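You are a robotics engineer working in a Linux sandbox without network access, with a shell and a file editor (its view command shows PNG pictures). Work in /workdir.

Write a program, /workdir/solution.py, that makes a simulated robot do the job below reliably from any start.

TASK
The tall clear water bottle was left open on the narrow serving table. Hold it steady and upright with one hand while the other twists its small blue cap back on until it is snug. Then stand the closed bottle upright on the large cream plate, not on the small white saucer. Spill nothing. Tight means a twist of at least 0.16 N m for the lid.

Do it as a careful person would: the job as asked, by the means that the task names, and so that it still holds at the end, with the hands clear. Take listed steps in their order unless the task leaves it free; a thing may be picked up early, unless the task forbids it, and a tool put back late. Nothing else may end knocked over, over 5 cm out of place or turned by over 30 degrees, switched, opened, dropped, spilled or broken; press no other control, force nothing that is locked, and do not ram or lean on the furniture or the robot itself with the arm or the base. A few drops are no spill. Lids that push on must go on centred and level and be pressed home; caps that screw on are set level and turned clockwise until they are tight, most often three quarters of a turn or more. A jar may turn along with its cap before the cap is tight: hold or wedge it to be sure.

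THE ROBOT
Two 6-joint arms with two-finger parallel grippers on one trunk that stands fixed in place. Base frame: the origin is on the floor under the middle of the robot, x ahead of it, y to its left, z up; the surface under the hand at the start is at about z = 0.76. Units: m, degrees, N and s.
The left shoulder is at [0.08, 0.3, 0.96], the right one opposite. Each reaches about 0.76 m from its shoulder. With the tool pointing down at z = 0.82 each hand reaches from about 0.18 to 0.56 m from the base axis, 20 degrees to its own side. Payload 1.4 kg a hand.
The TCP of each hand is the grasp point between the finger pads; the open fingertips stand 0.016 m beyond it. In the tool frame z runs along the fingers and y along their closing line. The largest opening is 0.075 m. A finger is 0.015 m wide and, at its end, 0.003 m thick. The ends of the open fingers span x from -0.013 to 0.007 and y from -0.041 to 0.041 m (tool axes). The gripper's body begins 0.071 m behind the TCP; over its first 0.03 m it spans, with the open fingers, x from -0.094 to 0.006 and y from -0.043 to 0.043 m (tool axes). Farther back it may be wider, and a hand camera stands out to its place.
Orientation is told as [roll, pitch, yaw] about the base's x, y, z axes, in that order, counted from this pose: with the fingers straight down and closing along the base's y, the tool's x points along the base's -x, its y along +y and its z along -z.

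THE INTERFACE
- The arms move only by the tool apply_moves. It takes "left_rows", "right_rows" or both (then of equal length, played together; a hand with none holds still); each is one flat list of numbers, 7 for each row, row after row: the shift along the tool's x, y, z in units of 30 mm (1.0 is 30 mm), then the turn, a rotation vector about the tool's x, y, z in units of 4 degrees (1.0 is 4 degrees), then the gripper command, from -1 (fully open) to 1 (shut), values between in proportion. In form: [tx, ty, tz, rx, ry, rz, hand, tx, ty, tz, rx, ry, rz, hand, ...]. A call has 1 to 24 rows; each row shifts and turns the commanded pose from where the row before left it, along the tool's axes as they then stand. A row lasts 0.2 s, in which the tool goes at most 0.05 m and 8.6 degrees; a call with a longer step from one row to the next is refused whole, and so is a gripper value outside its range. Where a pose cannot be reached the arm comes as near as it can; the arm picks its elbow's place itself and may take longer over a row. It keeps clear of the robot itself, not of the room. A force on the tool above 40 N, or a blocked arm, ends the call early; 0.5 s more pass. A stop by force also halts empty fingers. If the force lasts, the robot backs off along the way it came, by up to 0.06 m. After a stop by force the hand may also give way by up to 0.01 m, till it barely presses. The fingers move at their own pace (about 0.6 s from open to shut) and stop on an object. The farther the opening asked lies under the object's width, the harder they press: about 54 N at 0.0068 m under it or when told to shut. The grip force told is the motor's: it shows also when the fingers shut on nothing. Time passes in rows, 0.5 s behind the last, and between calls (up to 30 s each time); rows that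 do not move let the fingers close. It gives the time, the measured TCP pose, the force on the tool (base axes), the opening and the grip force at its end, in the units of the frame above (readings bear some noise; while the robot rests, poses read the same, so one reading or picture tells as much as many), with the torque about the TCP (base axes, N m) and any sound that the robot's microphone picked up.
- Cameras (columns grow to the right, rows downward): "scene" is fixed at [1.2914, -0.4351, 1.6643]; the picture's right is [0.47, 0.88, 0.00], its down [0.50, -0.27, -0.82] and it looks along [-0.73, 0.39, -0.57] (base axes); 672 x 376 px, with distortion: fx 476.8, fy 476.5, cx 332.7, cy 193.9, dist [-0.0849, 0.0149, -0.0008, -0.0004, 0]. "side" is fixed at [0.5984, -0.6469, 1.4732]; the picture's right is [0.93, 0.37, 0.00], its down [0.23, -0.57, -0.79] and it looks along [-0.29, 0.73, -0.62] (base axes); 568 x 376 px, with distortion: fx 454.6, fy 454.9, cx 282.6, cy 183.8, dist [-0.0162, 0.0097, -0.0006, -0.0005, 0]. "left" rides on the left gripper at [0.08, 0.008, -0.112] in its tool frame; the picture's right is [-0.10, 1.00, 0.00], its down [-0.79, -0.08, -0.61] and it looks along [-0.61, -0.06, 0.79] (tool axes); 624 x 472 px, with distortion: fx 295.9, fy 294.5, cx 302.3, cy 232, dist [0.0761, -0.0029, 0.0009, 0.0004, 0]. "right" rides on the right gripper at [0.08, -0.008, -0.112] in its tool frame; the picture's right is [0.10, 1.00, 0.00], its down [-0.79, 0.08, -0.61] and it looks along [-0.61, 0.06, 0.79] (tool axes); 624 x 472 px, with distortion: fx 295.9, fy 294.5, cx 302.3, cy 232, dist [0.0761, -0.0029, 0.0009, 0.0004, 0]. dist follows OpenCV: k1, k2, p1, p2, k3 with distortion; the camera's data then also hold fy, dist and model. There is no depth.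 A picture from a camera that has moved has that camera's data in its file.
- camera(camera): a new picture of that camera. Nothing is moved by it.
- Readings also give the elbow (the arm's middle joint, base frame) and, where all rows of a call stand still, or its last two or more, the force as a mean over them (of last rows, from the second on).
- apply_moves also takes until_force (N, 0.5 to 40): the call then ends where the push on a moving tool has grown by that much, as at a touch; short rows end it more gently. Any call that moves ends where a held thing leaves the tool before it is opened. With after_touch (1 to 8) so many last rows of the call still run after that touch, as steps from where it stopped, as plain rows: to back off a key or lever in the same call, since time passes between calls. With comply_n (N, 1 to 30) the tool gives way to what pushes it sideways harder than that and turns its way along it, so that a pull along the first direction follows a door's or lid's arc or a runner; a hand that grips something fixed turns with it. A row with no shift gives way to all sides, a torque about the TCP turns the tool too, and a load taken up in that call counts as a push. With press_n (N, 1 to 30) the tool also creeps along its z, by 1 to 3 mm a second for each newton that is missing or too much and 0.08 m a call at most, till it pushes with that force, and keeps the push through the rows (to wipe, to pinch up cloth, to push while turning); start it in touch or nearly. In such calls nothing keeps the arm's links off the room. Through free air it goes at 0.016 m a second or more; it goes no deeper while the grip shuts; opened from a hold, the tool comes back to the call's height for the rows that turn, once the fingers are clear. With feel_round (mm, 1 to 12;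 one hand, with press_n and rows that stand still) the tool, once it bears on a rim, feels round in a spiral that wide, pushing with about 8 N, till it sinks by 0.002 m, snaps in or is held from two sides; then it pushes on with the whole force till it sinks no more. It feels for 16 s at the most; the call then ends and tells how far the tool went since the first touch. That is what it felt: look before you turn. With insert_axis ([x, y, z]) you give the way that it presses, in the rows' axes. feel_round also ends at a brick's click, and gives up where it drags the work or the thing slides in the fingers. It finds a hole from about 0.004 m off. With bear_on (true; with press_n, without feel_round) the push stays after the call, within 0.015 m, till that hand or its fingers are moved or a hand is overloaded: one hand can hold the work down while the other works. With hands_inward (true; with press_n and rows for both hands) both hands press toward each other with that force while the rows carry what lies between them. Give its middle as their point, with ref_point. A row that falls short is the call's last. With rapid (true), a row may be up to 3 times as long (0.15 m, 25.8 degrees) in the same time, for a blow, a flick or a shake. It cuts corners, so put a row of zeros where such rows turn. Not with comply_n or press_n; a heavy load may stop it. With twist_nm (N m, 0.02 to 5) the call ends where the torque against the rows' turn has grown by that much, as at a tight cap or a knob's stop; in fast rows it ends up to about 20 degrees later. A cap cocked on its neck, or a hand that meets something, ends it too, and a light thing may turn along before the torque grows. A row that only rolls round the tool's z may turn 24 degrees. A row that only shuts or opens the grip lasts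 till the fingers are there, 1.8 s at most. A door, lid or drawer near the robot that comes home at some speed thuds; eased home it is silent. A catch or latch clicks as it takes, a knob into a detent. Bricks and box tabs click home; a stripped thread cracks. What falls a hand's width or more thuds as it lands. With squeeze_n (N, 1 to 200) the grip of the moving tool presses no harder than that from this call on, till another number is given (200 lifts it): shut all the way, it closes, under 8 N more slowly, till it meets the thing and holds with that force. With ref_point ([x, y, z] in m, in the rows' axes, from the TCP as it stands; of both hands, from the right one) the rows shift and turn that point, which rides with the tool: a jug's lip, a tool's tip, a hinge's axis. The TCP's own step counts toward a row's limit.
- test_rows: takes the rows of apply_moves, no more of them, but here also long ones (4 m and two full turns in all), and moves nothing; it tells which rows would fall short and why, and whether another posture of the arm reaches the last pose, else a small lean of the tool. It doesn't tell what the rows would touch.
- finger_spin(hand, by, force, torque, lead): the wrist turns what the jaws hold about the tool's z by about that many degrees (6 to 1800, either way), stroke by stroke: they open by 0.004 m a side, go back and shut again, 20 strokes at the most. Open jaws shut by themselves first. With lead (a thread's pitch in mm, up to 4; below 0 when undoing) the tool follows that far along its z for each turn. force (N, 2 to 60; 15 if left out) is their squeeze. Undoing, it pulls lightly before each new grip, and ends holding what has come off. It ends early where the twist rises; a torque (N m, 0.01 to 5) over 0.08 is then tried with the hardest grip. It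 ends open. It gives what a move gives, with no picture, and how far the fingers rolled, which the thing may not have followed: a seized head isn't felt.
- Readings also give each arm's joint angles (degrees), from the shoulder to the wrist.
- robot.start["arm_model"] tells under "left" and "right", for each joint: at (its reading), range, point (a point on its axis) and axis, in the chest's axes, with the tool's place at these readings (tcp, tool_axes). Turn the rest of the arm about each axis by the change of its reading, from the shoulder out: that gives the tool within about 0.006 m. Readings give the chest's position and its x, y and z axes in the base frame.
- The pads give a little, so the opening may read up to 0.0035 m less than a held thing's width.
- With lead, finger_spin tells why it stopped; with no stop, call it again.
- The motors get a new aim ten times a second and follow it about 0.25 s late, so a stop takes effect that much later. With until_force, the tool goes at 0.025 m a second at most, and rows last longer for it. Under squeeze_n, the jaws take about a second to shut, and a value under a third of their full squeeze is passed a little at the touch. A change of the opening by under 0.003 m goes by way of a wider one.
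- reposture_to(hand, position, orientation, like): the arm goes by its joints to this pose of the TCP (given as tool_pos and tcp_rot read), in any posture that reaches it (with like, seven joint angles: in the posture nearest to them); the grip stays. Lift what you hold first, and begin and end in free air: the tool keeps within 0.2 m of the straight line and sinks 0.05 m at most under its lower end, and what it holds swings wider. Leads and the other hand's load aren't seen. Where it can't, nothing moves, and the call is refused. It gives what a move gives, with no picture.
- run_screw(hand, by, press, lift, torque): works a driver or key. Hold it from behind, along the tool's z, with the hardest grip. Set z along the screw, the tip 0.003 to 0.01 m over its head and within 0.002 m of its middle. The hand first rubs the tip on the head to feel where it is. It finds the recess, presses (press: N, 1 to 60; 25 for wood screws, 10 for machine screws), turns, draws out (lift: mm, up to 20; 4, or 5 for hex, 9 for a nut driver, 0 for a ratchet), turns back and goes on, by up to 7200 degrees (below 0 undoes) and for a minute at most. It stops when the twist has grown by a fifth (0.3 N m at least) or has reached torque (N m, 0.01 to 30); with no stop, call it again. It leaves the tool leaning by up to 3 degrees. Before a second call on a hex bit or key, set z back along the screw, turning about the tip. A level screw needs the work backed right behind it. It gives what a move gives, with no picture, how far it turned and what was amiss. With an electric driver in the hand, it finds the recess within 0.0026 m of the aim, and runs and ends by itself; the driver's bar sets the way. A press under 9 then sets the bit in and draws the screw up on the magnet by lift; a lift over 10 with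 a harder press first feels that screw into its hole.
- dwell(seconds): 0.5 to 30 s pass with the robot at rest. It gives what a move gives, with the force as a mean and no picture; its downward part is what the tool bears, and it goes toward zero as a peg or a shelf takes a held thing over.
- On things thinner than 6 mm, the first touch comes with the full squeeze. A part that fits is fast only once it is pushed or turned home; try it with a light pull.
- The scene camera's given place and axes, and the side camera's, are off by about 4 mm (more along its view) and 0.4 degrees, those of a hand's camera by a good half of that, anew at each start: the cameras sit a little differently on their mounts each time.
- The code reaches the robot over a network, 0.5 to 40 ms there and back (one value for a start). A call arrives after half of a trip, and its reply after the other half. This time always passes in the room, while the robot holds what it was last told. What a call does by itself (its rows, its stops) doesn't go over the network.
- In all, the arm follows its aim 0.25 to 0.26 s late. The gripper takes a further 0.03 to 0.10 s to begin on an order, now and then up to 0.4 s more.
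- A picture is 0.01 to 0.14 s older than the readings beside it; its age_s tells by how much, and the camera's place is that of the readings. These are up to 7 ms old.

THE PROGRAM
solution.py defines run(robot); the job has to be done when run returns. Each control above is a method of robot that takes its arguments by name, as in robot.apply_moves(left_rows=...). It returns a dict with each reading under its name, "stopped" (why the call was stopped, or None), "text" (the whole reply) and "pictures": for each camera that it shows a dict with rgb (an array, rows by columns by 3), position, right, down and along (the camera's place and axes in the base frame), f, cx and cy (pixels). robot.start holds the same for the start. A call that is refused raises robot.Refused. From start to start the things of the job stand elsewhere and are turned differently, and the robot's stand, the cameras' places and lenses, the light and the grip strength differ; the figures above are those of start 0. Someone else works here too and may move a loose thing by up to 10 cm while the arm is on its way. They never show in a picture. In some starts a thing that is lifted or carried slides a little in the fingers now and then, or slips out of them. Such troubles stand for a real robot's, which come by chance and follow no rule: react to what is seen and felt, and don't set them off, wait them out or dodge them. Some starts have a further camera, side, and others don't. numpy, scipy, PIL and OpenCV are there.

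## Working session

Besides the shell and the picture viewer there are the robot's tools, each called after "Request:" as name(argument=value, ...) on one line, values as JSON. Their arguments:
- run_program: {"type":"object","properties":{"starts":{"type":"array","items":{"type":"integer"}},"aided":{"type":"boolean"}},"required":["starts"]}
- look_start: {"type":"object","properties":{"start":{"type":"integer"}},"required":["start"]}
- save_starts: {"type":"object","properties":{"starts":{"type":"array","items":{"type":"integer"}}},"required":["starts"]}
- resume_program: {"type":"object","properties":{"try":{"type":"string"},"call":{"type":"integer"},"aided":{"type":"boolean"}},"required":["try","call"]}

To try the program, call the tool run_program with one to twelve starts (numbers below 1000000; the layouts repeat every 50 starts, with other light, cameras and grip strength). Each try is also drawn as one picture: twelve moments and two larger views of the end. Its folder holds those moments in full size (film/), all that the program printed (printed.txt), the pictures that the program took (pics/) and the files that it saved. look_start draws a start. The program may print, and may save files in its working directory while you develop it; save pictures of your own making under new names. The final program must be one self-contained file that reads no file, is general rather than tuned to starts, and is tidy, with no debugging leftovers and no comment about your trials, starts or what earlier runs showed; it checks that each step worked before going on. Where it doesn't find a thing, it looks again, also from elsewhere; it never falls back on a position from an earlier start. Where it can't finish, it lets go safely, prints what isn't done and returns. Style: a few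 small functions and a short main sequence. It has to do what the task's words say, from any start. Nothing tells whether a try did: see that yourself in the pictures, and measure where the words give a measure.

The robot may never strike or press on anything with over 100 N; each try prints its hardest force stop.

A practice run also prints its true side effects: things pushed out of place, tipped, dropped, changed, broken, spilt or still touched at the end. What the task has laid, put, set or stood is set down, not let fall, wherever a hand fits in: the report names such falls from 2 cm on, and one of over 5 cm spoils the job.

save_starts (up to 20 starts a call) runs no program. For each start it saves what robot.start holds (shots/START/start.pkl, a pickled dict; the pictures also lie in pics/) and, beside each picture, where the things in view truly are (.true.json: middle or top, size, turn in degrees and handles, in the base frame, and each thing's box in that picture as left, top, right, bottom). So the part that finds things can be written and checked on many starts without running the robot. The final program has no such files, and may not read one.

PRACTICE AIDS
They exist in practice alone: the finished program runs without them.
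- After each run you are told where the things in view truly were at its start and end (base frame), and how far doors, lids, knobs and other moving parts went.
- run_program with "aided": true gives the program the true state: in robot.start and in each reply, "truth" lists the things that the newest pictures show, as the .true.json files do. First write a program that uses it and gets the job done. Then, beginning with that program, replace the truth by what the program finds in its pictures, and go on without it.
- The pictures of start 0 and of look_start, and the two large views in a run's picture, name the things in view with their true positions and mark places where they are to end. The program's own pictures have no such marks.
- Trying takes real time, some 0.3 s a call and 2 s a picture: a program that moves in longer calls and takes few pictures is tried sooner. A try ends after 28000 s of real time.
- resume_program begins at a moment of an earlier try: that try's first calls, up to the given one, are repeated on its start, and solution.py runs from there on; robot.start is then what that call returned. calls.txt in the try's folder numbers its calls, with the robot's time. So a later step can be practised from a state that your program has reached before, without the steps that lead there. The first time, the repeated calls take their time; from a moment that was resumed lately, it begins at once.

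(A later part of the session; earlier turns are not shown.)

Request:
run_program(starts=[499,449,99,149,96,46,424,324,463,478,403,1101], aided=true)

```text
start 499: the program ran to its end; ended at 404 s after 362 calls; force stops 0; side effects: none; picture: runs/061_start499/film.png
truly, at the start (base frame, m): water bottle middle [0.524, -0.267, 0.866], turned -38.0 degrees; side plate middle [0.569, 0.377, 0.77], turned -44.0 degrees; lid middle [0.63, -0.229, 0.766], turned -90.0 degrees
truly, at the end (base frame, m): water bottle middle [0.586, 0.383, 0.873], turned 28.0 degrees; side plate middle [0.569, 0.377, 0.77], turned -44.0 degrees; lid middle [0.586, 0.383, 0.976], turned 55.0 degrees
[47 p13] TEXT bear ['stopped in row 6 (right hand): the arm was blocked; the comm']
[48 p13] TEXT bear ['stopped in row 11 (right hand): the arm was blocked; the com']
[49 p13] TEXT bear ['stopped in row 10 (right hand): the arm was blocked; the com']
[50 p13] TEXT bear ['stopped in row 10 (right hand): the arm was blocked; the com']
[51 p13] TEXT bear ['stopped in row 10 (right hand): the arm was blocked; the com']
[57 p13] RESYNC right [2,3,8]
[145 p33] SEATED after 5 want [1.0,-0.2] B[526,-92,867]t0 C[527,-93,974]t7y-73
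[276 p54] stroke True 23.31 [-0.15,0.19,0.28,0.32,0.35,0.37,0.40,0.43] 31.5 B[527,-92,869]t8 C[518,-81,971]t8y6
The cap is tight after 272 degrees, with 0.43 N m at the wrist.
[284 p56] TEXT bear ['stopped in row 8 (left hand): the held thing left the tool; ']
[285 p56] SLID 81 33.0 B[528,-93,868]t3 C[523,-91,971]t3y5
Trouble: the bottle slipped in the hand
[353 p81] end 0.9 [-1.600,0.300] [17,6] B[586,383,873]t0 C[586,383,976]t0y55
[358 p83] check False [2,9] [-11,-2] [4,-5]
[362 p85] time 404.4
Done: the closed bottle stands on the plate.

start 449: the program ran to its end; ended at 484 s after 424 calls; force stops 0; side effects: none; picture: runs/061_start449/film.png
truly, at the start (base frame, m): water bottle middle [0.524, -0.267, 0.866], turned -38.0 degrees; side plate middle [0.569, 0.377, 0.77], turned -44.0 degrees; lid middle [0.63, -0.229, 0.766], turned -90.0 degrees
truly, at the end (base frame, m): water bottle middle [0.574, 0.38, 0.873], turned 27.0 degrees; side plate middle [0.569, 0.377, 0.77], turned -44.0 degrees; lid middle [0.574, 0.38, 0.976], turned 4.0 degrees
[44 p13] TEXT bear ['stopped in row 6 (right hand): the arm was blocked; the comm']
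[47 p13] TEXT bear ['stopped in row 5 (right hand): the arm was blocked; the comm']
[48 p13] SLID 0 61.6 B[530,-209,867]t0 C[630,-229,766]t0y-90
Trouble: the bottle slipped in the hand
[53 p13] RESYNC right [1,0,-1]
[108 p29] TEXT bear ['stopped in row 6 (left hand): the arm was blocked; the comma']
[214 p53] SEATED after 14 want [0.8,0.0] B[538,-77,867]t0 C[539,-77,973]t19y-73
[374 p78] stroke True 18.24 [-0.27,0.11,0.27,0.36,0.31,0.38,0.44] 30.5 B[542,-75,867]t1 C[543,-73,970]t1y-45
The cap is tight after 328 degrees, with 0.44 N m at the wrist.
[379 p78] RESYNC right [-7,3,0]
[415 p96] end 0.92 [-2.800,-0.900] [5,3] B[574,380,873]t0 C[574,380,976]t0y4
[420 p98] check False [-2,1] [-4,0] [3,3]
[424 p100] time 484.4
Done: the closed bottle stands on the plate.

start 99: the program ran to its end; ended at 652 s after 530 calls; force stops 1, the hardest at 40 N; side effects: none; picture: runs/061_start99/film.png
truly, at the start (base frame, m): water bottle middle [0.524, -0.267, 0.866], turned -38.0 degrees; side plate middle [0.569, 0.377, 0.77], turned -44.0 degrees; lid middle [0.63, -0.229, 0.766], turned -90.0 degrees
truly, at the end (base frame, m): water bottle middle [0.575, 0.376, 0.873], turned 26.0 degrees; side plate middle [0.569, 0.377, 0.77], turned -44.0 degrees; lid middle [0.575, 0.376, 0.976], turned 55.0 degrees
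[46 p12] SLID 66 35.9 B[514,-271,868]t5 C[630,-229,766]t0y-90
Trouble: the bottle slipped in the hand
[95 p27] TEXT bear ['stopped in row 6 (right hand): the arm was blocked; the comm']
[98 p27] TEXT bear ['stopped in row 5 (right hand): the arm was blocked; the comm']
[99 p27] SLID 0 61.7 B[532,-188,867]t0 C[630,-229,766]t0y-90
Trouble: the bottle slipped in the hand
[111 p30] RESYNC right [4,-0,-2]
[166 p46] watch 0.72 11.1 0.0 true 9.2
Trouble: the cap did not go onto the neck
[370 p94] SEATED after 5 want [0.5,0.0] B[540,-90,867]t1 C[541,-89,974]t6y-74
[378 p96] TEXT regrip ['stopped in row 5 (right hand): the force on the tool passed ']
Trouble: stopped in row 5 (right hand): the force on the tool passed its limit at 40 N (the readings are from after the stop); the commanded pose is now the measured one
[477 p112] stroke True 34.29 [-0.20,0.27,0.37,0.34,0.41,0.42] 29.9 B[543,-86,867]t2 C[544,-84,971]t2y7
The cap is tight after 263 degrees, with 0.42 N m at the wrist.
[492 p118] watch 0.65 22.0 4.3 true 16.9
[520 p131] end 0.87 [-4.600,-0.700] [6,-1] B[575,376,873]t0 C[575,376,976]t0y55
[523 p131] RESYNC left [1,-6,7]
[526 p133] check False [-6,-6] [-2,0] [10,5]
[530 p135] time 652.4
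Done: the closed bottle stands on the plate.

start 149: the program ran to its end; ended at 467 s after 387 calls; force stops 0; side effects: none; picture: runs/061_start149/film.png
truly, at the start (base frame, m): water bottle middle [0.524, -0.267, 0.866], turned -38.0 degrees; side plate middle [0.569, 0.377, 0.77], turned -44.0 degrees; lid middle [0.63, -0.229, 0.766], turned -90.0 degrees
truly, at the end (base frame, m): water bottle middle [0.588, 0.371, 0.873], turned 26.0 degrees; side plate middle [0.569, 0.377, 0.77], turned -44.0 degrees; lid middle [0.588, 0.371, 0.976], turned 64.0 degrees
[46 p13] TEXT bear ['stopped in row 6 (right hand): the arm was blocked; the comm']
[47 p13] TEXT bear ['stopped in row 11 (right hand): the arm was blocked; the com']
[50 p13] TEXT bear ['stopped in row 5 (right hand): the arm was blocked; the comm']
[52 p13] SLID 2 61.5 B[532,-184,867]t1 C[630,-229,766]t0y-90
Trouble: the bottle slipped in the hand
[57 p13] RESYNC right [5,0,1]
[106 p28] TEXT bear ['stopped in row 6 (left hand): the arm was blocked; the comma']
Trouble: the cap has been moved
[205 p52] SEATED after 10 want [0.5,-0.8] B[542,-114,867]t1 C[543,-113,973]t1y-76
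[333 p73] stroke True 20.58 [-0.06,0.38,0.66] 30.6 B[545,-110,867]t2 C[547,-107,971]t2y13
The cap is tight after 264 degrees, with 0.66 N m at the wrist.
[338 p73] RESYNC right [2,-1,-1]
[377 p92] end 0.91 [-2.000,-0.200] [19,-6] B[588,371,873]t0 C[588,371,976]t0y64
[380 p92] RESYNC left [-3,-7,10]
[383 p94] check False [-2,-10] [-11,0] [10,4]
[387 p96] time 467.3
Done: the closed bottle stands on the plate.

start 96: the program ran to its end; ended at 339 s after 298 calls; force stops 0; side effects: none; picture: runs/061_start96/film.png
truly, at the start (base frame, m): water bottle middle [0.467, 0.014, 0.866], turned -110.0 degrees; side plate middle [0.124, 0.58, 0.77], turned -2.0 degrees; lid middle [0.617, 0.062, 0.766], turned -45.0 degrees; cloth napkin middle [0.759, 0.405, 0.768]; paper tissue middle [0.533, 0.69, 0.763]
truly, at the end (base frame, m): water bottle middle [0.136, 0.57, 0.873], turned 43.0 degrees; side plate middle [0.124, 0.58, 0.77], turned -2.0 degrees; lid middle [0.136, 0.57, 0.976], turned -114.0 degrees
[45 p13] watch 0.48 3.2 0.0 true 1.1
[49 p15] watch 0.5 3.2 0.0 true 0.5
[128 p33] SEATED after 8 want [0.5,0.0] B[384,126,867]t1 C[386,126,973]t1y-26
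[238 p50] stroke True 46.38 [-0.16,0.28,0.30,0.35,0.42] 30.3 B[386,129,867]t2 C[385,133,971]t2y67
The cap is tight after 260 degrees, with 0.42 N m at the wrist.
[261 p60] watch 0.49 -0.4 -1.6 true -0.4
[277 p68] watch 0.67 6.4 -1.6 true 7.2
[288 p73] end 0.85 [0.100,-0.400] [12,-10] B[136,570,873]t0 C[136,570,976]t0y-114
[294 p75] check False [2,-2] [-1,3] [10,-5]
[298 p77] time 338.6
Done: the closed bottle stands on the plate.

start 46: the program ran to its end; ended at 299 s after 270 calls; force stops 0; side effects: none; picture: runs/061_start46/film.png
truly, at the start (base frame, m): water bottle middle [0.467, 0.014, 0.866], turned -110.0 degrees; side plate middle [0.124, 0.58, 0.77], turned -2.0 degrees; lid middle [0.617, 0.062, 0.766], turned -45.0 degrees; cloth napkin middle [0.759, 0.405, 0.768]; paper tissue middle [0.533, 0.69, 0.763]
truly, at the end (base frame, m): water bottle middle [0.115, 0.581, 0.873], turned 49.0 degrees; side plate middle [0.124, 0.58, 0.77], turned -2.0 degrees; lid middle [0.115, 0.581, 0.976], turned -176.0 degrees
[101 p26] SEATED after 2 want [0.5,0.0] B[417,93,867]t0 C[417,93,973]t0y-31
[210 p44] stroke True 31.61 [-0.13,0.16,0.25,0.32,0.33,0.32,0.40,0.35,0.31,0.37,0.56] 30.1 B[418,93,867]t1 C[419,94,970]t1y59
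The cap is tight after 277 degrees, with 0.56 N m at the wrist.
[260 p67] end 0.88 [0.000,-0.600] [-9,1] B[115,581,873]t0 C[115,581,976]t0y-176
[266 p69] check False [1,-10] [5,-6] [-5,4]
[270 p71] time 299.1
Done: the closed bottle stands on the plate.

start 424: the program ran to its end; ended at 293 s after 271 calls; force stops 0; side effects: none; picture: runs/061_start424/film.png
truly, at the start (base frame, m): water bottle middle [0.575, 0.04, 0.866], turned 93.0 degrees; side plate middle [0.364, 0.363, 0.77], turned 55.0 degrees; cloth napkin middle [0.724, 0.369, 0.768]; lid middle [0.669, -0.061, 0.766], turned -45.0 degrees; paper tissue middle [0.498, 0.655, 0.763]
truly, at the end (base frame, m): water bottle middle [0.361, 0.356, 0.873], turned 176.0 degrees; side plate middle [0.364, 0.363, 0.77], turned 55.0 degrees; lid middle [0.361, 0.356, 0.976], turned 149.0 degrees
[90 p24] SEATED after 1 want [0.5,0.0] B[507,87,867]t0 C[507,87,973]t0y-23
[230 p48] stroke True 43.49 [-0.04,0.21,0.38,0.34,0.37,0.44] 30.8 B[508,86,867]t1 C[509,85,970]t1y67
The cap is tight after 274 degrees, with 0.44 N m at the wrist.
[262 p62] end 0.92 [4.400,-1.900] [-3,-7] B[361,356,873]t0 C[361,356,976]t0y149
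[267 p64] check False [0,2] [-6,-1] [-9,-10]
[271 p66] time 292.5
Done: the closed bottle stands on the plate.

start 324: the program ran to its end; ended at 310 s after 283 calls; force stops 0; side effects: none; picture: runs/061_start324/film.png
truly, at the start (base frame, m): water bottle middle [0.575, 0.04, 0.866], turned 93.0 degrees; side plate middle [0.364, 0.363, 0.77], turned 55.0 degrees; cloth napkin middle [0.724, 0.369, 0.768]; lid middle [0.669, -0.061, 0.766], turned -45.0 degrees; paper tissue middle [0.498, 0.655, 0.763]
truly, at the end (base frame, m): water bottle middle [0.359, 0.365, 0.873], turned 177.0 degrees; side plate middle [0.364, 0.363, 0.77], turned 55.0 degrees; lid middle [0.359, 0.365, 0.976], turned 151.0 degrees
[101 p25] SEATED after 2 want [0.5,0.0] B[524,78,867]t0 C[524,78,973]t0y-27
[240 p51] stroke True 25.7 [-0.09,0.26,0.40,0.42] 30.3 B[526,78,867]t2 C[529,77,971]t2y68
The cap is tight after 267 degrees, with 0.42 N m at the wrist.
[274 p66] end 0.89 [3.600,-2.100] [-5,2] B[359,365,873]t0 C[359,365,976]t0y151
[279 p68] check False [-5,7] [-5,1] [-4,-4]
[283 p70] time 309.4
Done: the closed bottle stands on the plate.

start 463: the program ran to its end; ended at 341 s after 288 calls; force stops 0; side effects: none; picture: runs/061_start463/film.png
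truly, at the start (base frame, m): water bottle middle [0.29, 0.161, 0.866], turned 62.0 degrees; side plate middle [0.041, 0.595, 0.77], turned -178.0 degrees; lid middle [0.52, 0.088, 0.766], turned -45.0 degrees; cloth napkin middle [0.724, 0.369, 0.768]; paper tissue middle [0.498, 0.655, 0.763]
truly, at the end (base frame, m): water bottle middle [0.061, 0.559, 0.873], turned -91.0 degrees; side plate middle [0.041, 0.595, 0.77], turned -178.0 degrees; lid middle [0.06, 0.561, 0.977], turned -65.0 degrees
[127 p32] SEATED after 2 want [0.5,0.0] B[414,169,867]t0 C[415,169,973]t1y-28
[226 p49] stroke True 26.08 [-0.21,0.28,0.35,0.35,0.40,0.32,0.35,0.41,0.50] 30.2 B[413,164,867]t2 C[413,160,971]t2y60
The cap is tight after 280 degrees, with 0.50 N m at the wrist.
[235 p52] watch 0.5 34.1 0.0 true 33.2
[237 p53] watch 0.48 32.9 34.1 true 33.2
[239 p54] watch 0.48 33.9 34.1 true 33.3
[241 p55] watch 0.49 33.5 34.1 true 33.3
[243 p56] watch 0.49 33.0 34.1 true 34.1
[245 p57] watch 0.48 34.4 34.1 true 33.8
[278 p73] end 0.7 [0.400,-0.200] [20,-36] B[61,559,873]t1 C[60,561,977]t1y-65
[284 p75] check False [-2,-3] [-4,2] [18,-31]
[288 p77] time 340.9
Done: the closed bottle stands on the plate.

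start 478: the program ran to its end; ended at 360 s after 263 calls; force stops 0; side effects: none; picture: runs/061_start478/film.png
truly, at the start (base frame, m): water bottle middle [0.543, -0.504, 0.866], turned 117.0 degrees; side plate middle [0.457, 0.17, 0.77], turned -24.0 degrees; lid middle [0.48, -0.587, 0.766], turned -90.0 degrees
truly, at the end (base frame, m): water bottle middle [0.461, 0.159, 0.873], turned -169.0 degrees; side plate middle [0.457, 0.17, 0.77], turned -24.0 degrees; lid middle [0.461, 0.159, 0.976], turned 105.0 degrees
[68 p24] watch 0.68 10.6 0.0 true 15.1
Trouble: the bottle has been moved
[178 p55] SEATED after 1 want [0.5,0.0] B[430,-195,867]t0 C[430,-195,973]t0y-32
[217 p61] stroke True 19.07 [-0.18,0.20,0.32,0.37,0.33,0.35,0.42] 30.8 B[426,-199,867]t1 C[425,-202,970]t1y55
The cap is tight after 277 degrees, with 0.42 N m at the wrist.
[244 p73] watch 0.62 8.1 -0.7 true 4.4
[254 p77] end 0.85 [2.500,-1.400] [4,-11] B[461,159,873]t0 C[461,159,976]t0y105
[259 p79] check False [0,-2] [-6,-1] [-2,-10]
[263 p81] time 360.2
Done: the closed bottle stands on the plate.

start 403: the program ran to its end; ended at 296 s after 245 calls; force stops 0; side effects: none; picture: runs/061_start403/film.png
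truly, at the start (base frame, m): water bottle middle [0.526, -0.334, 0.866], turned -32.0 degrees; side plate middle [0.442, 0.163, 0.77], turned 81.0 degrees; lid middle [0.48, -0.46, 0.766], turned -90.0 degrees
truly, at the end (base frame, m): water bottle middle [0.463, 0.157, 0.873], turned 49.0 degrees; side plate middle [0.442, 0.163, 0.77], turned 81.0 degrees; lid middle [0.463, 0.157, 0.976], turned 100.0 degrees
[44 p13] watch 0.69 33.8 0.0 true 39.6
[140 p36] SEATED after 2 want [0.8,0.0] B[455,-179,867]t1 C[455,-177,973]t1y-53
[201 p46] stroke True 37.6 [-0.13,0.21,0.24,0.37,0.40,0.37,0.33,0.37,0.61] 31.1 B[453,-183,868]t3 C[456,-189,971]t4y36
The cap is tight after 274 degrees, with 0.61 N m at the wrist.
[209 p48] TEXT bear ['stopped in row 8 (left hand): the arm was blocked; the comma']
[235 p60] end 0.85 [-1.800,2.200] [21,-6] B[463,157,873]t0 C[463,157,976]t0y100
[238 p60] RESYNC left [3,-4,17]
[241 p62] check False [-4,-0] [-15,-7] [10,-13]
[245 p64] time 296.4
Done: the closed bottle stands on the plate.

start 1101: the program ran to its end; ended at 313 s after 257 calls; force stops 0; side effects: none; picture: runs/061_start1101/film.png
truly, at the start (base frame, m): water bottle middle [0.442, -0.275, 0.866], turned 6.0 degrees; side plate middle [0.414, 0.141, 0.77], turned 5.0 degrees; lid middle [0.438, -0.34, 0.766], turned -90.0 degrees
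truly, at the end (base frame, m): water bottle middle [0.412, 0.139, 0.873], turned 59.0 degrees; side plate middle [0.414, 0.141, 0.77], turned 5.0 degrees; lid middle [0.412, 0.139, 0.976], turned 78.0 degrees
[90 p25] SEATED after 1 want [0.8,0.0] B[409,-184,867]t0 C[409,-183,973]t1y-66
Trouble: the right hand did not get to its place
Trouble: the bottle's neck is not where it should be
[212 p44] stroke True 9.81 [-0.14,0.14,0.39,0.40,0.49] 30.5 B[399,-192,867]t0 C[398,-193,970]t0y20
The cap is tight after 275 degrees, with 0.49 N m at the wrist.
[247 p59] end 0.89 [0.300,0.700] [-2,-2] B[412,139,873]t0 C[412,139,976]t0y78
[250 p59] RESYNC left [-8,5,-2]
[253 p61] check False [-0,0] [-1,-9] [-3,-11]
[257 p63] time 312.7
Done: the closed bottle stands on the plate.
```

```bash
cd /workdir; sed -n '/SEATED/,$p' runs/061_start463/notes.txt | cut -c1-200 | tail -42; echo ------; sed -n '/SEATED/,$p' runs/061_start1101/notes.txt | cut -c1-200 | head -50
```

```text
[235 p52] watch 0.5 34.1 0.0 true 33.2
[236 p52] carry 0 4.37 [-2,-3,-3] lag [10,1,22] 63.9 B[402,176,904]t7 C[414,179,1007]t7y65
[237 p53] watch 0.48 32.9 34.1 true 33.2
[238 p53] carry 0.06 4.31 [-0,-2,-1] lag [10,1,21] 63.9 B[410,216,906]t6 C[420,221,1009]t6y75
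[239 p54] watch 0.48 33.9 34.1 true 33.3
[240 p54] carry 0.06 4.16 [0,-3,-2] lag [10,3,23] 63.9 B[413,258,905]t6 C[423,264,1008]t6y87
[241 p55] watch 0.49 33.5 34.1 true 33.3
[242 p55] carry 0.07 4.06 [1,-4,-4] lag [9,5,25] 63.9 B[412,297,903]t6 C[420,305,1006]t6y98
[243 p56] watch 0.49 33.0 34.1 true 34.1
[244 p56] carry 0.07 4.0 [-0,-2,-3] lag [11,5,25] 63.9 B[403,337,904]t6 C[410,345,1007]t6y110
[245 p57] watch 0.48 34.4 34.1 true 33.8
[246 p57] carry 0.08 3.91 [-1,-3,-5] lag [12,7,28] 63.9 B[391,373,902]t6 C[397,383,1005]t6y121
[247 p58] watch 0.53 32.8 34.1 true 33.6
[248 p58] carry 0.08 3.91 [1,-4,-6] lag [9,9,30] 63.9 B[378,410,900]t6 C[382,419,1003]t6y133
[249 p59] watch 0.57 33.4 34.1 true 34.3
[250 p59] carry 0.09 3.97 [3,-2,-5] lag [8,8,29] 63.9 B[360,444,902]t6 C[362,454,1005]t6y144
[251 p60] watch 0.56 33.2 34.1 true 34.1
[252 p60] carry 0.1 3.95 [3,-2,-6] lag [7,8,30] 63.9 B[337,474,900]t5 C[339,483,1003]t5y155
[253 p61] watch 0.56 34.1 34.1 true 34.5
[254 p61] carry 0.11 3.99 [3,-5,-8] lag [6,11,31] 63.3 B[311,499,897]t4 C[315,504,1000]t4y165
[255 p62] watch 0.71 34.5 34.1 true 36.1
[256 p62] carry 0.12 4.09 [5,-4,-2] lag [3,11,25] 63.3 B[286,523,902]t3 C[288,527,1005]t3y177
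[257 p63] watch 0.71 34.7 34.1 true 36.5
[258 p63] carry 0.14 3.98 [3,-6,-8] lag [4,13,28] 63.3 B[252,541,896]t4 C[255,547,1000]t4y-172
[259 p64] watch 0.72 34.6 34.1 true 36.4
[260 p64] carry 0.17 4.11 [3,-3,-4] lag [3,10,23] 62.5 B[219,559,898]t3 C[224,563,1002]t3y-159
[261 p65] watch 0.75 36.4 34.1 true 38.2
[262 p65] carry 0.2 4.09 [5,-2,-3] lag [-0,9,20] 62.5 B[188,573,900]t3 C[192,576,1003]t3y-147
[263 p66] watch 0.71 36.2 34.1 true 37.6
[264 p66] carry 0.25 4.01 [4,-1,-2] lag [-1,8,17] 62.5 B[155,580,901]t3 C[158,585,1004]t3y-136
[265 p67] watch 0.73 36.4 34.1 true 37.6
[266 p67] carry 0.33 3.89 [6,0,-1] lag [-4,6,14] 62.5 B[123,585,902]t3 C[125,590,1005]t3y-125
[267 p68] watch 0.73 35.8 34.1 true 37.3
[268 p68] carry 0.5 3.8 [6,-1,-4] lag [-5,6,16] 62.5 B[88,584,899]t3 C[90,589,1002]t3y-114
[269 p69] watch 0.72 36.0 34.1 true 37.3
[270 p69] carry 1.0 3.8 [4,0,-4] lag [-5,4,15] 62.5 B[54,580,900]t4 C[55,587,1003]t4y-102
[271 p70] watch 0.73 36.1 34.1 true 36.5
[273 p72] plate [-0,-6] [13,-15] B[54,580,900]t4 C[55,587,1003]t4y-102
[274 p72] set down [1,-0,5] 37 62.5 B[52,580,875]t7 C[50,591,977]t7y-100
[278 p73] end 0.7 [0.400,-0.200] [20,-36] B[61,559,873]t1 C[60,561,977]t1y-65
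[284 p75] check False [-2,-3] [-4,2] [18,-31]
[288 p77] time 340.9
------
[90 p25] SEATED after 1 want [0.8,0.0] B[409,-184,867]t0 C[409,-183,973]t1y-66
[91 p26] neck_capped 0.86 [-0.6,-0.2,0.7]
[91 p26] ranges 84 [64.000,-46.000] -54.73
[92 p26] stroke False 48.02 [0.06] 30.9 B[408,-184,867]t0 C[408,-184,973]t0y-114
[97 p27] neck_capped 0.88 [-5.1,0.5,-0.6]
[102 p28] neck_capped 0.9 [-1.9,-1.1,1.2]
[107 p29] neck_capped 0.89 [-0.4,-0.3,0.2]
[112 p30] neck_capped 0.89 [0.1,0.9,-1.6]
[118 p30] stroke False 109.29 [0.11] 30.3 B[407,-185,867]t1 C[405,-185,972]t1y136
[123 p31] neck_capped 0.88 [-3.0,-4.3,2.8]
[128 p32] neck_capped 0.89 [-0.2,2.3,-2.7]
[133 p33] neck_capped 0.9 [2.1,2.8,0.2]
[138 p34] neck_capped 0.9 [1.1,1.1,-0.2]
[144 p34] stroke False 107.47 [0.32] 30.7 B[407,-185,867]t1 C[406,-184,970]t1y29
[149 p35] neck_capped 0.91 [-5.3,-7.3,3.6]
[153 p35] TROUBLE the right hand did not get to its place B[401,-190,867]t1 C[401,-189,970]t1y28
[157 p35] ranges 84 [64.000,-46.000] -54.73
[162 p36] neck_capped 0.92 [-6.2,-7.7,3.8]
[165 p37] neck_capped 0.9 [-4.5,-4.1,0.2]
[170 p38] neck_capped 0.77 [-14.9,-14.0,-11.1]
[175 p39] neck_capped 0.25 [11.0,6.9,10.4]
[175 p39] TROUBLE the bottle's neck is not where it should be B[398,-192,867]t0 C[398,-191,970]t0y28
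[179 p39] ranges 84 [64.000,-46.000] -54.73
[184 p40] neck_capped 0.92 [-1.7,-2.4,-0.9]
[187 p41] neck_capped 0.91 [-1.8,-0.3,-0.8]
[192 p42] neck_capped 0.9 [-1.9,-2.6,-1.0]
[197 p43] neck_capped 0.9 [-0.3,-1.2,-0.2]
[202 p44] neck_capped 0.89 [0.1,-0.4,0.5]
[212 p44] stroke True 9.81 [-0.14,0.14,0.39,0.40,0.49] 30.5 B[399,-192,867]t0 C[398,-193,970]t0y20
[219 p46] plate [-1,1] [-15,-333] B[399,-192,867]t0 C[399,-192,970]t0y21
[220 p46] carry 0 4.4 [-10,-7,-12] lag [18,-4,49] 63.2 B[399,-191,892]t2 C[401,-193,995]t2y21
[221 p47] watch 0.76 2.1 -2.1 true 1.8
[222 p47] carry 0.11 4.66 [-11,-11,-13] lag [19,-0,51] 63.2 B[411,-155,892]t2 C[413,-158,996]t2y27
[223 p48] watch 0.77 1.5 -2.1 true -0.2
[224 p48] carry 0.12 4.97 [-8,-11,-10] lag [18,-0,48] 63.2 B[423,-117,896]t1 C[424,-118,1000]t1y34
[225 p49] watch 0.77 1.2 -2.1 true -1.3
[226 p49] carry 0.14 5.16 [-6,-12,-8] lag [17,0,46] 63.2 B[431,-78,899]t1 C[432,-80,1003]t1y41
[227 p50] watch 0.74 1.1 -2.1 true -2.7
[228 p50] carry 0.17 5.28 [-3,-12,-5] lag [15,2,42] 63.2 B[437,-41,902]t1 C[437,-42,1006]t1y47
[229 p51] watch 0.69 1.0 -2.1 true -3.0
[230 p51] carry 0.2 5.3 [-2,-13,-5] lag [14,3,40] 63.2 B[438,-4,904]t1 C[437,-5,1007]t1y54
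[231 p52] watch 0.67 0.2 -2.1 true -4.6
[232 p52] carry 0.25 5.3 [0,-12,-3] lag [11,3,35] 63.2 B[437,33,906]t1 C[436,32,1010]t1y61
[233 p53] watch 0.68 1.5 -2.1 true -4.8
[234 p53] carry 0.33 5.22 [1,-11,-3] lag [10,3,32] 63.2 B[432,68,907]t1 C[430,67,1011]t1y68
[235 p54] watch 0.63 1.3 -2.1 true -5.9
[236 p54] carry 0.5 5.16 [2,-11,-3] lag [9,4,29] 62.3 B[422,103,907]t2 C[419,101,1010]t2y71
[237 p55] watch 0.71 2.5 -2.1 true -5.8
[238 p55] carry 1.0 5.08 [4,-10,-1] lag [6,4,24] 62.4 B[412,133,910]t2 C[409,130,1013]t2y78
[239 p56] watch 0.72 3.6 -2.1 true -6.6
```

```bash
cd /workdir; sed -n '/cap grip/,/is tight/p' runs/061_start99/notes.txt | cut -c1-200 | head -110
```

```text
[191 p51] cap grip 30.6 B[537,-90,867]t1 C[631,-234,767]t0y-91
[195 p52] neck 0.87 [27.6,22.2,1.8] [5,-5,-6] B[537,-90,867]t1 C[525,-115,1012]t1y-75
[196 p53] in hand 0.91 [-3.3,-4.0,4.2] B[537,-90,867]t1 C[525,-114,1012]t1y-75
[200 p54] in hand 0.9 [-2.6,-4.1,3.4] B[537,-90,867]t1 C[550,-85,1006]t1y-74
[200 p54] neck_open 0.88 [-3.6,0.1,-0.9]
[205 p55] in hand 0.9 [-2.4,-4.0,3.7] B[537,-90,867]t1 C[547,-86,992]t0y-74
[205 p55] neck_open 0.89 [-3.0,-1.0,0.3]
[211 p56] rest 0.89 off [9.2,7.0] true [11.3,8.1] moved [1.7,1.1,-1.3] B[538,-90,867]t1 C[545,-78,980]t1y-73
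[215 p57] rest 0.87 off [1.7,0.2] true [4.9,1.1] moved [-0.7,-0.4,1.0] B[538,-90,867]t1 C[542,-87,980]t0y-74
[220 p58] rest 0.87 off [0.3,-0.6] true [3.6,0.6] moved [0.3,0.1,-0.4] B[538,-90,867]t1 C[541,-88,980]t1y-74
[224 p59] rest 0.87 off [-1.2,0.9] true [3.1,1.9] moved [-0.5,-0.1,0.4] B[538,-90,867]t1 C[540,-87,980]t0y-74
[228 p60] rest 0.88 off [0.9,0.4] true [4.0,1.5] moved [1.2,0.4,-0.9] B[538,-90,867]t1 C[541,-87,980]t0y-74
[232 p61] rest 0.87 off [-0.9,0.2] true [2.6,1.0] moved [-1.4,-0.3,0.8] B[538,-90,867]t1 C[540,-88,980]t0y-74
[235 p62] rest 0.88 off [2.6,-0.1] true [5.8,0.7] moved [-0.8,-0.4,0.6] B[538,-90,867]t1 C[543,-87,980]t0y-74
[239 p63] rest 0.87 off [-2.3,-0.8] true [2.2,0.1] moved [1.4,0.3,-0.6] B[538,-90,867]t1 C[540,-89,980]t1y-74
[243 p64] rest 0.88 off [3.2,1.3] true [6.6,2.5] moved [0.3,0.2,-0.2] B[538,-90,867]t1 C[543,-85,980]t0y-74
[247 p65] rest 0.87 off [-0.3,1.6] true [4.4,2.4] moved [-1.6,-0.8,0.7] B[538,-90,867]t1 C[541,-86,980]t0y-74
[251 p66] rest 0.89 off [0.6,-0.9] true [4.5,0.2] moved [0.1,0.2,0.0] B[538,-90,867]t1 C[542,-88,980]t0y-74
[256 p67] rest 0.87 off [1.1,-1.1] true [4.5,0.2] moved [1.9,0.9,-0.8] B[538,-90,867]t1 C[542,-88,980]t0y-74
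[260 p68] rest 0.88 off [-2.0,-1.2] true [2.2,0.1] moved [-0.4,-0.4,0.2] B[538,-90,867]t1 C[540,-89,980]t0y-74
[264 p69] rest 0.87 off [3.8,2.3] true [6.6,2.5] moved [0.8,0.7,-0.8] B[538,-90,867]t1 C[543,-85,980]t0y-74
[268 p70] rest 0.87 off [-0.7,0.2] true [3.6,0.6] moved [-1.4,-0.9,0.4] B[538,-90,867]t1 C[541,-88,980]t0y-74
[271 p71] rest 0.87 off [2.5,2.3] true [4.8,3.3] moved [-0.5,-0.4,0.8] B[539,-90,867]t1 C[542,-85,980]t1y-74
[276 p72] rest 0.87 off [2.5,2.0] true [5.7,2.9] moved [0.9,0.9,-0.5] B[539,-90,867]t1 C[543,-85,980]t0y-74
[280 p73] rest 0.88 off [0.6,2.0] true [3.5,2.8] moved [-1.1,-0.9,0.5] B[539,-90,867]t1 C[541,-86,980]t0y-74
[284 p74] rest 0.88 off [2.1,-3.1] true [5.5,-2.5] moved [0.1,0.1,-0.2] B[539,-90,867]t1 C[545,-90,980]t0y-74
[287 p75] rest 0.87 off [3.4,0.4] true [6.2,1.6] moved [0.8,0.5,-0.2] B[539,-90,867]t1 C[544,-86,980]t1y-74
[291 p76] rest 0.88 off [-1.8,-2.5] true [1.4,-1.7] moved [-0.3,-0.2,0.4] B[539,-90,867]t1 C[541,-91,980]t3y-75
[296 p77] rest 0.87 off [6.0,-1.2] true [8.5,-0.5] moved [0.7,0.5,-0.6] B[539,-90,867]t1 C[547,-87,979]t3y-75
[299 p78] rest 0.88 off [-0.3,-0.4] true [3.6,0.6] moved [-2.2,-1.1,1.3] B[539,-90,867]t1 C[542,-88,979]t3y-75
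[303 p79] rest 0.88 off [4.3,-1.7] true [6.3,-0.6] moved [1.7,0.8,-0.9] B[539,-90,867]t1 C[545,-88,979]t3y-75
[308 p80] rest 0.87 off [-2.5,1.1] true [-0.1,2.2] moved [0.7,0.0,-1.4] B[539,-90,867]t1 C[538,-88,981]t4y-75
[312 p81] rest 0.88 off [1.8,-2.0] true [5.0,-1.1] moved [-1.5,0.1,0.4] B[539,-90,867]t1 C[544,-89,980]t4y-75
[317 p82] rest 0.86 off [-10.7,-0.3] true [1.7,1.4] moved [-2.6,-2.2,0.9] B[539,-90,867]t1 C[540,-88,975]t7y-75
[321 p83] rest 0.88 off [8.0,-2.6] true [11.3,-1.8] moved [4.5,2.4,-2.6] B[539,-90,867]t1 C[550,-87,979]t6y-75
[325 p84] rest 0.89 off [0.3,-0.7] true [4.5,0.2] moved [0.9,0.5,-4.3] B[539,-90,867]t1 C[543,-88,979]t6y-75
[329 p85] rest 0.89 off [4.8,-1.8] true [8.1,-1.4] moved [-0.3,0.1,-1.8] B[539,-90,867]t1 C[547,-88,979]t6y-74
[329 p85] TROUBLE the cap did not go onto the neck B[539,-90,867]t1 C[547,-88,979]t6y-74
[333 p86] neck 0.89 [27.7,17.8,-4.3] [10,2,3] B[539,-90,867]t1 C[531,-104,1016]t7y-75
[334 p87] in hand 0.92 [-3.6,-4.0,-6.6] B[539,-90,867]t1 C[528,-105,1009]t8y-75
[339 p88] in hand 0.92 [-3.2,-4.1,-3.6] B[539,-90,867]t1 C[550,-90,1000]t8y-75
[339 p88] neck_open 0.89 [-0.5,3.7,9.7]
[344 p89] in hand 0.93 [-3.6,-4.3,-2.9] B[539,-90,867]t1 C[549,-85,992]t7y-74
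[344 p89] neck_open 0.89 [-1.3,0.5,-3.1]
[349 p90] rest 0.9 off [13.0,6.9] true [14.4,7.8] moved [4.5,2.2,-3.4] B[539,-90,867]t1 C[549,-77,979]t6y-74
[353 p91] rest 0.88 off [4.4,-0.5] true [7.6,-0.1] moved [-1.2,-0.4,0.9] B[539,-90,867]t1 C[546,-87,979]t7y-74
[357 p92] rest 0.9 off [-1.3,-0.0] true [3.6,0.6] moved [-1.3,-0.7,0.9] B[539,-90,867]t1 C[542,-88,978]t7y-74
[361 p93] rest 0.9 off [2.9,-0.1] true [6.7,0.3] moved [0.9,0.6,-0.5] B[539,-90,867]t1 C[545,-87,979]t7y-74
[366 p94] rest 0.9 off [2.6,-0.4] true [6.7,0.3] moved [-0.0,-0.2,-0.1] B[539,-90,867]t1 C[545,-87,979]t7y-74
[370 p94] SEATED after 5 want [0.5,0.0] B[540,-90,867]t1 C[541,-89,974]t6y-74
[371 p95] neck_capped 0.9 [-1.0,-0.7,0.3]
[371 p95] ranges 42 [75.000,15.000] -40.25
[372 p95] stroke False 9.94 [0.08] 30.4 B[540,-90,867]t1 C[541,-89,974]t6y-84
[377 p96] neck_capped 0.72 [14.7,5.2,17.2]
[378 p96] TEXT regrip ['stopped in row 5 (right hand): the force on the tool passed ']
[378 p96] TROUBLE stopped in row 5 (right hand): the force on the tool passed its limit at 40 N (the readings are from after the stop); the commanded pose is now the measured one B[541,-89,867]t1 C[54
[380 p96] ranges 42 [70.000,15.000] -40.25
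[385 p97] neck_capped 0.91 [4.1,2.9,4.5]
[388 p98] neck_capped 0.83 [3.4,-1.5,-4.9]
[393 p99] neck_capped 0.85 [-1.9,-0.2,-5.2]
[398 p100] neck_capped 0.82 [-1.2,1.9,0.6]
[403 p101] neck_capped 0.84 [-0.4,1.0,-0.6]
[409 p101] stroke False 54.97 [0.17] 30.6 B[543,-86,867]t3 C[546,-82,973]t3y-151
[414 p102] neck_capped 0.8 [2.5,0.2,1.1]
[418 p103] neck_capped 0.82 [0.2,0.1,-0.8]
[420 p103] stroke False 54.78 [0.12] 30.1 B[543,-86,867]t2 C[546,-82,972]t3y152
[425 p104] neck_capped 0.8 [2.0,-2.4,2.4]
[430 p105] neck_capped 0.82 [0.3,1.8,0.2]
[432 p105] stroke False 54.32 [0.19] 30.1 B[543,-86,867]t2 C[546,-82,972]t3y97
[437 p106] neck_capped 0.79 [4.3,1.9,2.9]
[441 p107] neck_capped 0.85 [-1.0,-3.8,1.4]
[446 p108] neck_capped 0.86 [1.0,0.2,0.0]
[450 p109] neck_capped 0.83 [-0.4,0.4,-2.3]
[456 p109] stroke False 54.31 [0.14] 30.4 B[543,-86,867]t2 C[545,-84,971]t2y42
[461 p110] neck_capped 0.83 [4.7,2.5,0.8]
[465 p111] neck_capped 0.85 [-1.3,-2.9,1.6]
[470 p112] neck_capped 0.84 [0.4,-0.4,0.5]
[477 p112] stroke True 34.29 [-0.20,0.27,0.37,0.34,0.41,0.42] 29.9 B[543,-86,867]t2 C[544,-84,971]t2y7
[484 p114] plate [-9,4] [-26,-464] B[543,-87,867]t1 C[543,-84,970]t1y8
[485 p114] carry 0 4.4 [1,3,-9] lag [8,-11,48] 61.4 B[541,-85,893]t2 C[545,-85,997]t2y8
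[486 p115] watch 0.75 11.0 4.3 true 8.9
[487 p115] carry 0.08 4.56 [-0,-0,-8] lag [10,-7,48] 61.4 B[558,-51,895]t2 C[562,-50,999]t2y11
[488 p116] watch 0.72 10.8 4.3 true 7.6
[489 p116] carry 0.09 4.68 [-2,0,-12] lag [13,-7,53] 60.5 B[573,-10,888]t2 C[576,-10,991]t2y15
[490 p117] watch 0.68 12.1 4.3 true 10.5
[491 p117] carry 0.1 4.98 [-1,1,-9] lag [13,-7,51] 61.5 B[586,31,885]t2 C[588,33,988]t2y20
[492 p118] watch 0.65 22.0 4.3 true 16.9
[493 p118] carry 0 5.13 [2,-0,-4] lag [10,-6,48] 61.5 B[589,29,907]t2 C[589,32,1010]t2y20
[494 p119] watch 0.64 20.9 22.0 true 17.0
[495 p119] carry 0.11 5.11 [1,0,-9] lag [12,-6,52] 61.5 B[598,70,900]t4 C[592,75,1003]t4y24
[496 p120] watch 0.69 24.8 22.0 true 19.5
[497 p120] carry 0.12 5.27 [4,1,-8] lag [9,-6,52] 61.5 B[607,112,901]t5 C[601,117,1004]t5y28
[498 p121] watch 0.7 24.9 22.0 true 19.4
[499 p121] carry 0.14 5.39 [1,2,-9] lag [13,-5,53] 61.5 B[609,153,900]t5 C[602,157,1003]t5y32
[500 p122] watch 0.69 25.7 22.0 true 19.6
[501 p122] carry 0.17 5.55 [3,2,-7] lag [11,-4,52] 61.5 B[611,192,902]t5 C[603,197,1005]t5y36
[502 p123] watch 0.73 25.4 22.0 true 19.2
[503 p123] carry 0.2 5.64 [2,2,-7] lag [13,-3,53] 61.5 B[608,232,901]t5 C[599,236,1004]t5y40
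[504 p124] watch 0.75 25.2 22.0 true 20.0
[505 p124] carry 0.25 5.74 [4,2,-6] lag [11,-3,51] 61.5 B[604,270,903]t6 C[595,274,1006]t6y44
[506 p125] watch 0.75 25.1 22.0 true 19.6
[507 p125] carry 0.33 5.77 [3,3,-8] lag [12,-2,53] 61.5 B[595,309,902]t5 C[586,312,1005]t5y48
[508 p126] watch 0.75 24.7 22.0 true 18.8
[509 p126] carry 0.5 5.8 [3,3,-8] lag [12,-1,53] 61.5 B[584,345,901]t5 C[575,348,1004]t5y53
[510 p127] watch 0.76 24.5 22.0 true 19.1
[511 p127] carry 1.0 5.8 [6,2,-7] lag [9,0,51] 61.5 B[574,379,903]t5 C[564,381,1006]t5y57
[512 p128] watch 0.75 25.0 22.0 true 18.7
[514 p130] plate [-4,-6] [5,2] B[574,379,903]t5 C[564,381,1006]t5y57
[516 p130] set down [-0,2,4] 16 61.5 B[568,379,874]t4 C[562,382,977]t4y56
[520 p131] end 0.87 [-4.600,-0.700] [6,-1] B[575,376,873]t0 C[575,376,976]t0y55
```

```bash
cd /workdir/dev; cat t58.py; timeout 100 python3 t58.py 061_start1101 143 176 | cut -c1-220; grep TEXT ../runs/061_start1101/notes.txt
```

```text
from lib import *
import sys
run=sys.argv[1]; a,b=int(sys.argv[2]),int(sys.argv[3])
C,S=pickle.load(open(f'/workdir/runs/{run}/calls.pkl','rb'))
aim=np.array(S['right_tool_pos']); R=Rotation.from_euler('xyz',S['right_tcp_rot'],degrees=True).as_matrix()@TOOL_DOWN
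prev=np.array(S["right_tool_pos"])
for n,who,name,k,r in C:
    rows=np.array(k.get('right_rows',[])).reshape(-1,7)
    d=np.zeros(3)
    for row in rows:
        d=d+R@row[:3]*.03; R=R@turn(row[3:6]*4)
    if a<=n<=b:
        T={t['name']:t for t in r.get('truth') or []}
        print(n,who,len(rows),'cmd',fmt(d*1e3,1),'went',fmt((np.array(r['right_tool_pos'])-prev)*1e3,1),'pos',r['right_tool_pos'],'F',r['right_wrist_force'],'J',r['right_joint angles'],r['stopped'])
    prev=np.array(r['right_tool_pos'])
143 regrip 1 cmd [-0.0,-0.0,-0.0] went [3.7,6.6,-4.5] pos [0.4064, -0.1803, 0.9785] F [-0.6, -3.2, 1.7] J [21.7, 23.8, 0.0, 75.2, 76.0, 85.9, -41.4] None
144 swing 17 cmd [8.1,-0.0,-2.0] went [2.3,-5.0,-0.3] pos [0.4087, -0.1853, 0.9782] F [-0.5, -2.4, 5.0] J [16.1, 22.2, 0.0, 77.3, 76.4, 98.3, 59.9] None
145 stroke 1 cmd [-3.2,-10.6,5.3] went [-0.2,-1.3,0.2] pos [0.4085, -0.1866, 0.9784] F [-1.6, -0.7, 0.2] J [16.1, 22.1, 0.0, 77.3, 76.4, 98.6, 59.7] None
146 stroke 1 cmd [-0.0,-0.0,-0.0] went [0.0,0.0,0.0] pos [0.4085, -0.1866, 0.9784] F [0.6, -0.3, 1.0] J [16.0, 22.1, 0.0, 77.3, 76.4, 98.6, 59.7] None
147 regrip 2 cmd [-3.0,9.9,2.3] went [-3.1,10.5,1.3] pos [0.4054, -0.1761, 0.9797] F [-3.9, -2.1, -1.9] J [16.2, 23.0, 0.0, 76.0, 77.8, 95.4, 60.1] None
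148 swing 17 cmd [0.8,-4.8,-0.0] went [13.1,7.2,-0.2] pos [0.4185, -0.1689, 0.9795] F [5.4, 2.6, 3.0] J [22.2, 25.0, 0.0, 73.1, 74.3, 85.0, -40.4] None
150 regrip 2 cmd [-5.3,-7.3,1.6] went [-1.6,-2.3,0.4] pos [0.4169, -0.1712, 0.9799] F [6.0, 5.0, 2.4] J [21.9, 23.4, 0.0, 75.4, 72.7, 84.8, -41.4] None
151 regrip 1 cmd [-12.5,-13.1,1.7] went [-6.9,-5.5,0.1] pos [0.41, -0.1767, 0.98] F [9.3, 7.3, 2.5] J [21.5, 22.2, 0.0, 77.0, 73.2, 84.6, -42.0] None
152 regrip 1 cmd [-7.0,-8.7,1.6] went [-13.9,-21.4,1.6] pos [0.3961, -0.1981, 0.9816] F [4.9, 2.0, 1.8] J [20.1, 22.1, 0.0, 77.1, 77.9, 86.6, -42.7] None
153 regrip 1 cmd [4.1,8.5,0.3] went [-8.5,-1.7,0.3] pos [0.3876, -0.1998, 0.9819] F [-3.5, -2.2, -2.5] J [20.6, 22.1, 0.0, 77.2, 79.9, 87.0, -42.6] None
154 back_off 1 cmd [-0.0,-0.0,-0.0] went [0.0,0.1,0.1] pos [0.3876, -0.1997, 0.982] F [-4.0, -1.5, -2.6] J [20.6, 22.1, 0.0, 77.2, 79.9, 87.0, -42.7] None
155 park 3 cmd [-2.2,-0.6,24.0] went [-3.6,0.0,20.7] pos [0.384, -0.1997, 1.0027] F [2.1, 0.8, -0.4] J [20.8, 21.7, 0.0, 73.0, 84.4, 87.2, -42.7] None
156 park 5 cmd [-0.0,-0.0,40.3] went [-1.3,1.1,44.1] pos [0.3827, -0.1986, 1.0468] F [5.9, 1.4, 4.5] J [13.6, 8.0, 0.0, 80.6, 75.5, 71.3, -47.2] None
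157 park 19 cmd [-88.6,-184.2,30.0] went [-85.9,-185.5,31.3] pos [0.2968, -0.3841, 1.0781] F [-1.1, 1.5, -2.6] J [-19.5, -9.4, 0.0, 90.1, 78.9, 90.0, 0.0] None
158 tighten_cap 15 cmd [108.5,206.5,-59.9] went [104.6,206.0,-58.2] pos [0.4014, -0.1781, 1.0199] F [-4.9, -2.0, -2.1] J [19.5, 25.6, 0.0, 63.1, 84.5, 89.9, 0.2] None
159 tighten_cap 1 cmd [1.3,-0.9,-0.4] went [1.4,-0.3,-0.6] pos [0.4028, -0.1784, 1.0193] F [-4.4, -1.2, -2.3] J [19.4, 25.9, 0.0, 62.8, 84.5, 89.9, 0.2] None
160 tighten_cap 1 cmd [0.3,-0.6,0.3] went [0.6,-0.6,0.3] pos [0.4034, -0.179, 1.0196] F [-6.7, -2.4, -3.6] J [19.3, 26.0, 0.0, 62.6, 84.6, 89.9, 0.2] None
161 tighten_cap 1 cmd [-0.2,-0.1,0.0] went [0.1,0.0,-0.4] pos [0.4035, -0.179, 1.0192] F [-4.9, -2.2, -2.4] J [19.5, 26.0, 0.0, 62.6, 84.6, 90.2, 0.1] None
163 regrip 5 cmd [-6.1,-5.5,-35.7] went [-2.0,-3.4,-36.5] pos [0.4015, -0.1824, 0.9827] F [4.3, 1.9, 2.4] J [19.0, 23.9, 0.0, 74.2, 75.5, 90.0, -0.1] None
164 swing 7 cmd [1.6,-1.7,-0.0] went [11.7,8.2,-0.8] pos [0.4132, -0.1742, 0.9819] F [9.3, 4.7, 2.7] J [21.6, 22.8, 0.0, 75.8, 73.5, 84.4, -42.2] None
166 regrip 2 cmd [-4.5,-4.1,-1.8] went [-0.5,-1.1,0.3] pos [0.4127, -0.1753, 0.9822] F [7.6, 5.3, 3.8] J [21.5, 21.3, 0.0, 77.8, 71.8, 84.4, -42.4] None
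167 regrip 1 cmd [-13.5,-13.4,0.2] went [-3.8,-3.2,0.3] pos [0.4089, -0.1785, 0.9825] F [7.7, 7.8, 4.5] J [21.3, 20.5, 0.0, 78.8, 72.0, 84.4, -43.1] None
168 regrip 1 cmd [-10.4,-10.9,-0.0] went [-4.7,-3.9,-0.1] pos [0.4042, -0.1824, 0.9824] F [8.4, 8.5, 3.7] J [21.1, 19.9, 0.0, 79.6, 72.5, 84.6, -43.1] None
169 regrip 1 cmd [-6.7,-7.7,0.0] went [-2.9,-4.6,-0.2] pos [0.4013, -0.187, 0.9822] F [2.8, 3.9, 0.1] J [20.8, 20.0, 0.0, 79.5, 73.6, 85.0, -43.6] None
171 regrip 6 cmd [15.7,18.1,-11.3] went [-21.5,-23.5,0.7] pos [0.3798, -0.2105, 0.9829] F [2.4, -0.2, 8.5] J [19.6, 15.6, 0.0, 85.5, 74.3, 87.3, -44.6] None
172 regrip 1 cmd [1.0,3.6,-9.3] went [0.2,0.2,-0.4] pos [0.38, -0.2103, 0.9825] F [4.6, 0.2, 13.5] J [19.6, 15.1, 0.0, 86.2, 73.5, 87.2, -44.6] None
173 regrip 1 cmd [0.8,3.4,-8.9] went [0.0,0.1,-0.7] pos [0.38, -0.2102, 0.9818] F [-2.6, -3.4, 14.7] J [19.4, 15.1, 0.0, 86.3, 73.4, 86.8, -44.9] None
174 regrip 1 cmd [0.8,3.3,-8.4] went [0.4,0.2,-0.5] pos [0.3804, -0.21, 0.9813] F [-3.3, -3.7, 17.5] J [19.4, 15.3, 0.0, 86.2, 73.4, 86.7, -45.1] None
176 back_off 1 cmd [-0.0,-0.0,-0.0] went [0.0,0.1,0.0] pos [0.3804, -0.2099, 0.9813] F [-3.1, -3.2, 18.6] J [19.4, 15.3, 0.0, 86.2, 73.4, 86.7, -45.0] None
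```

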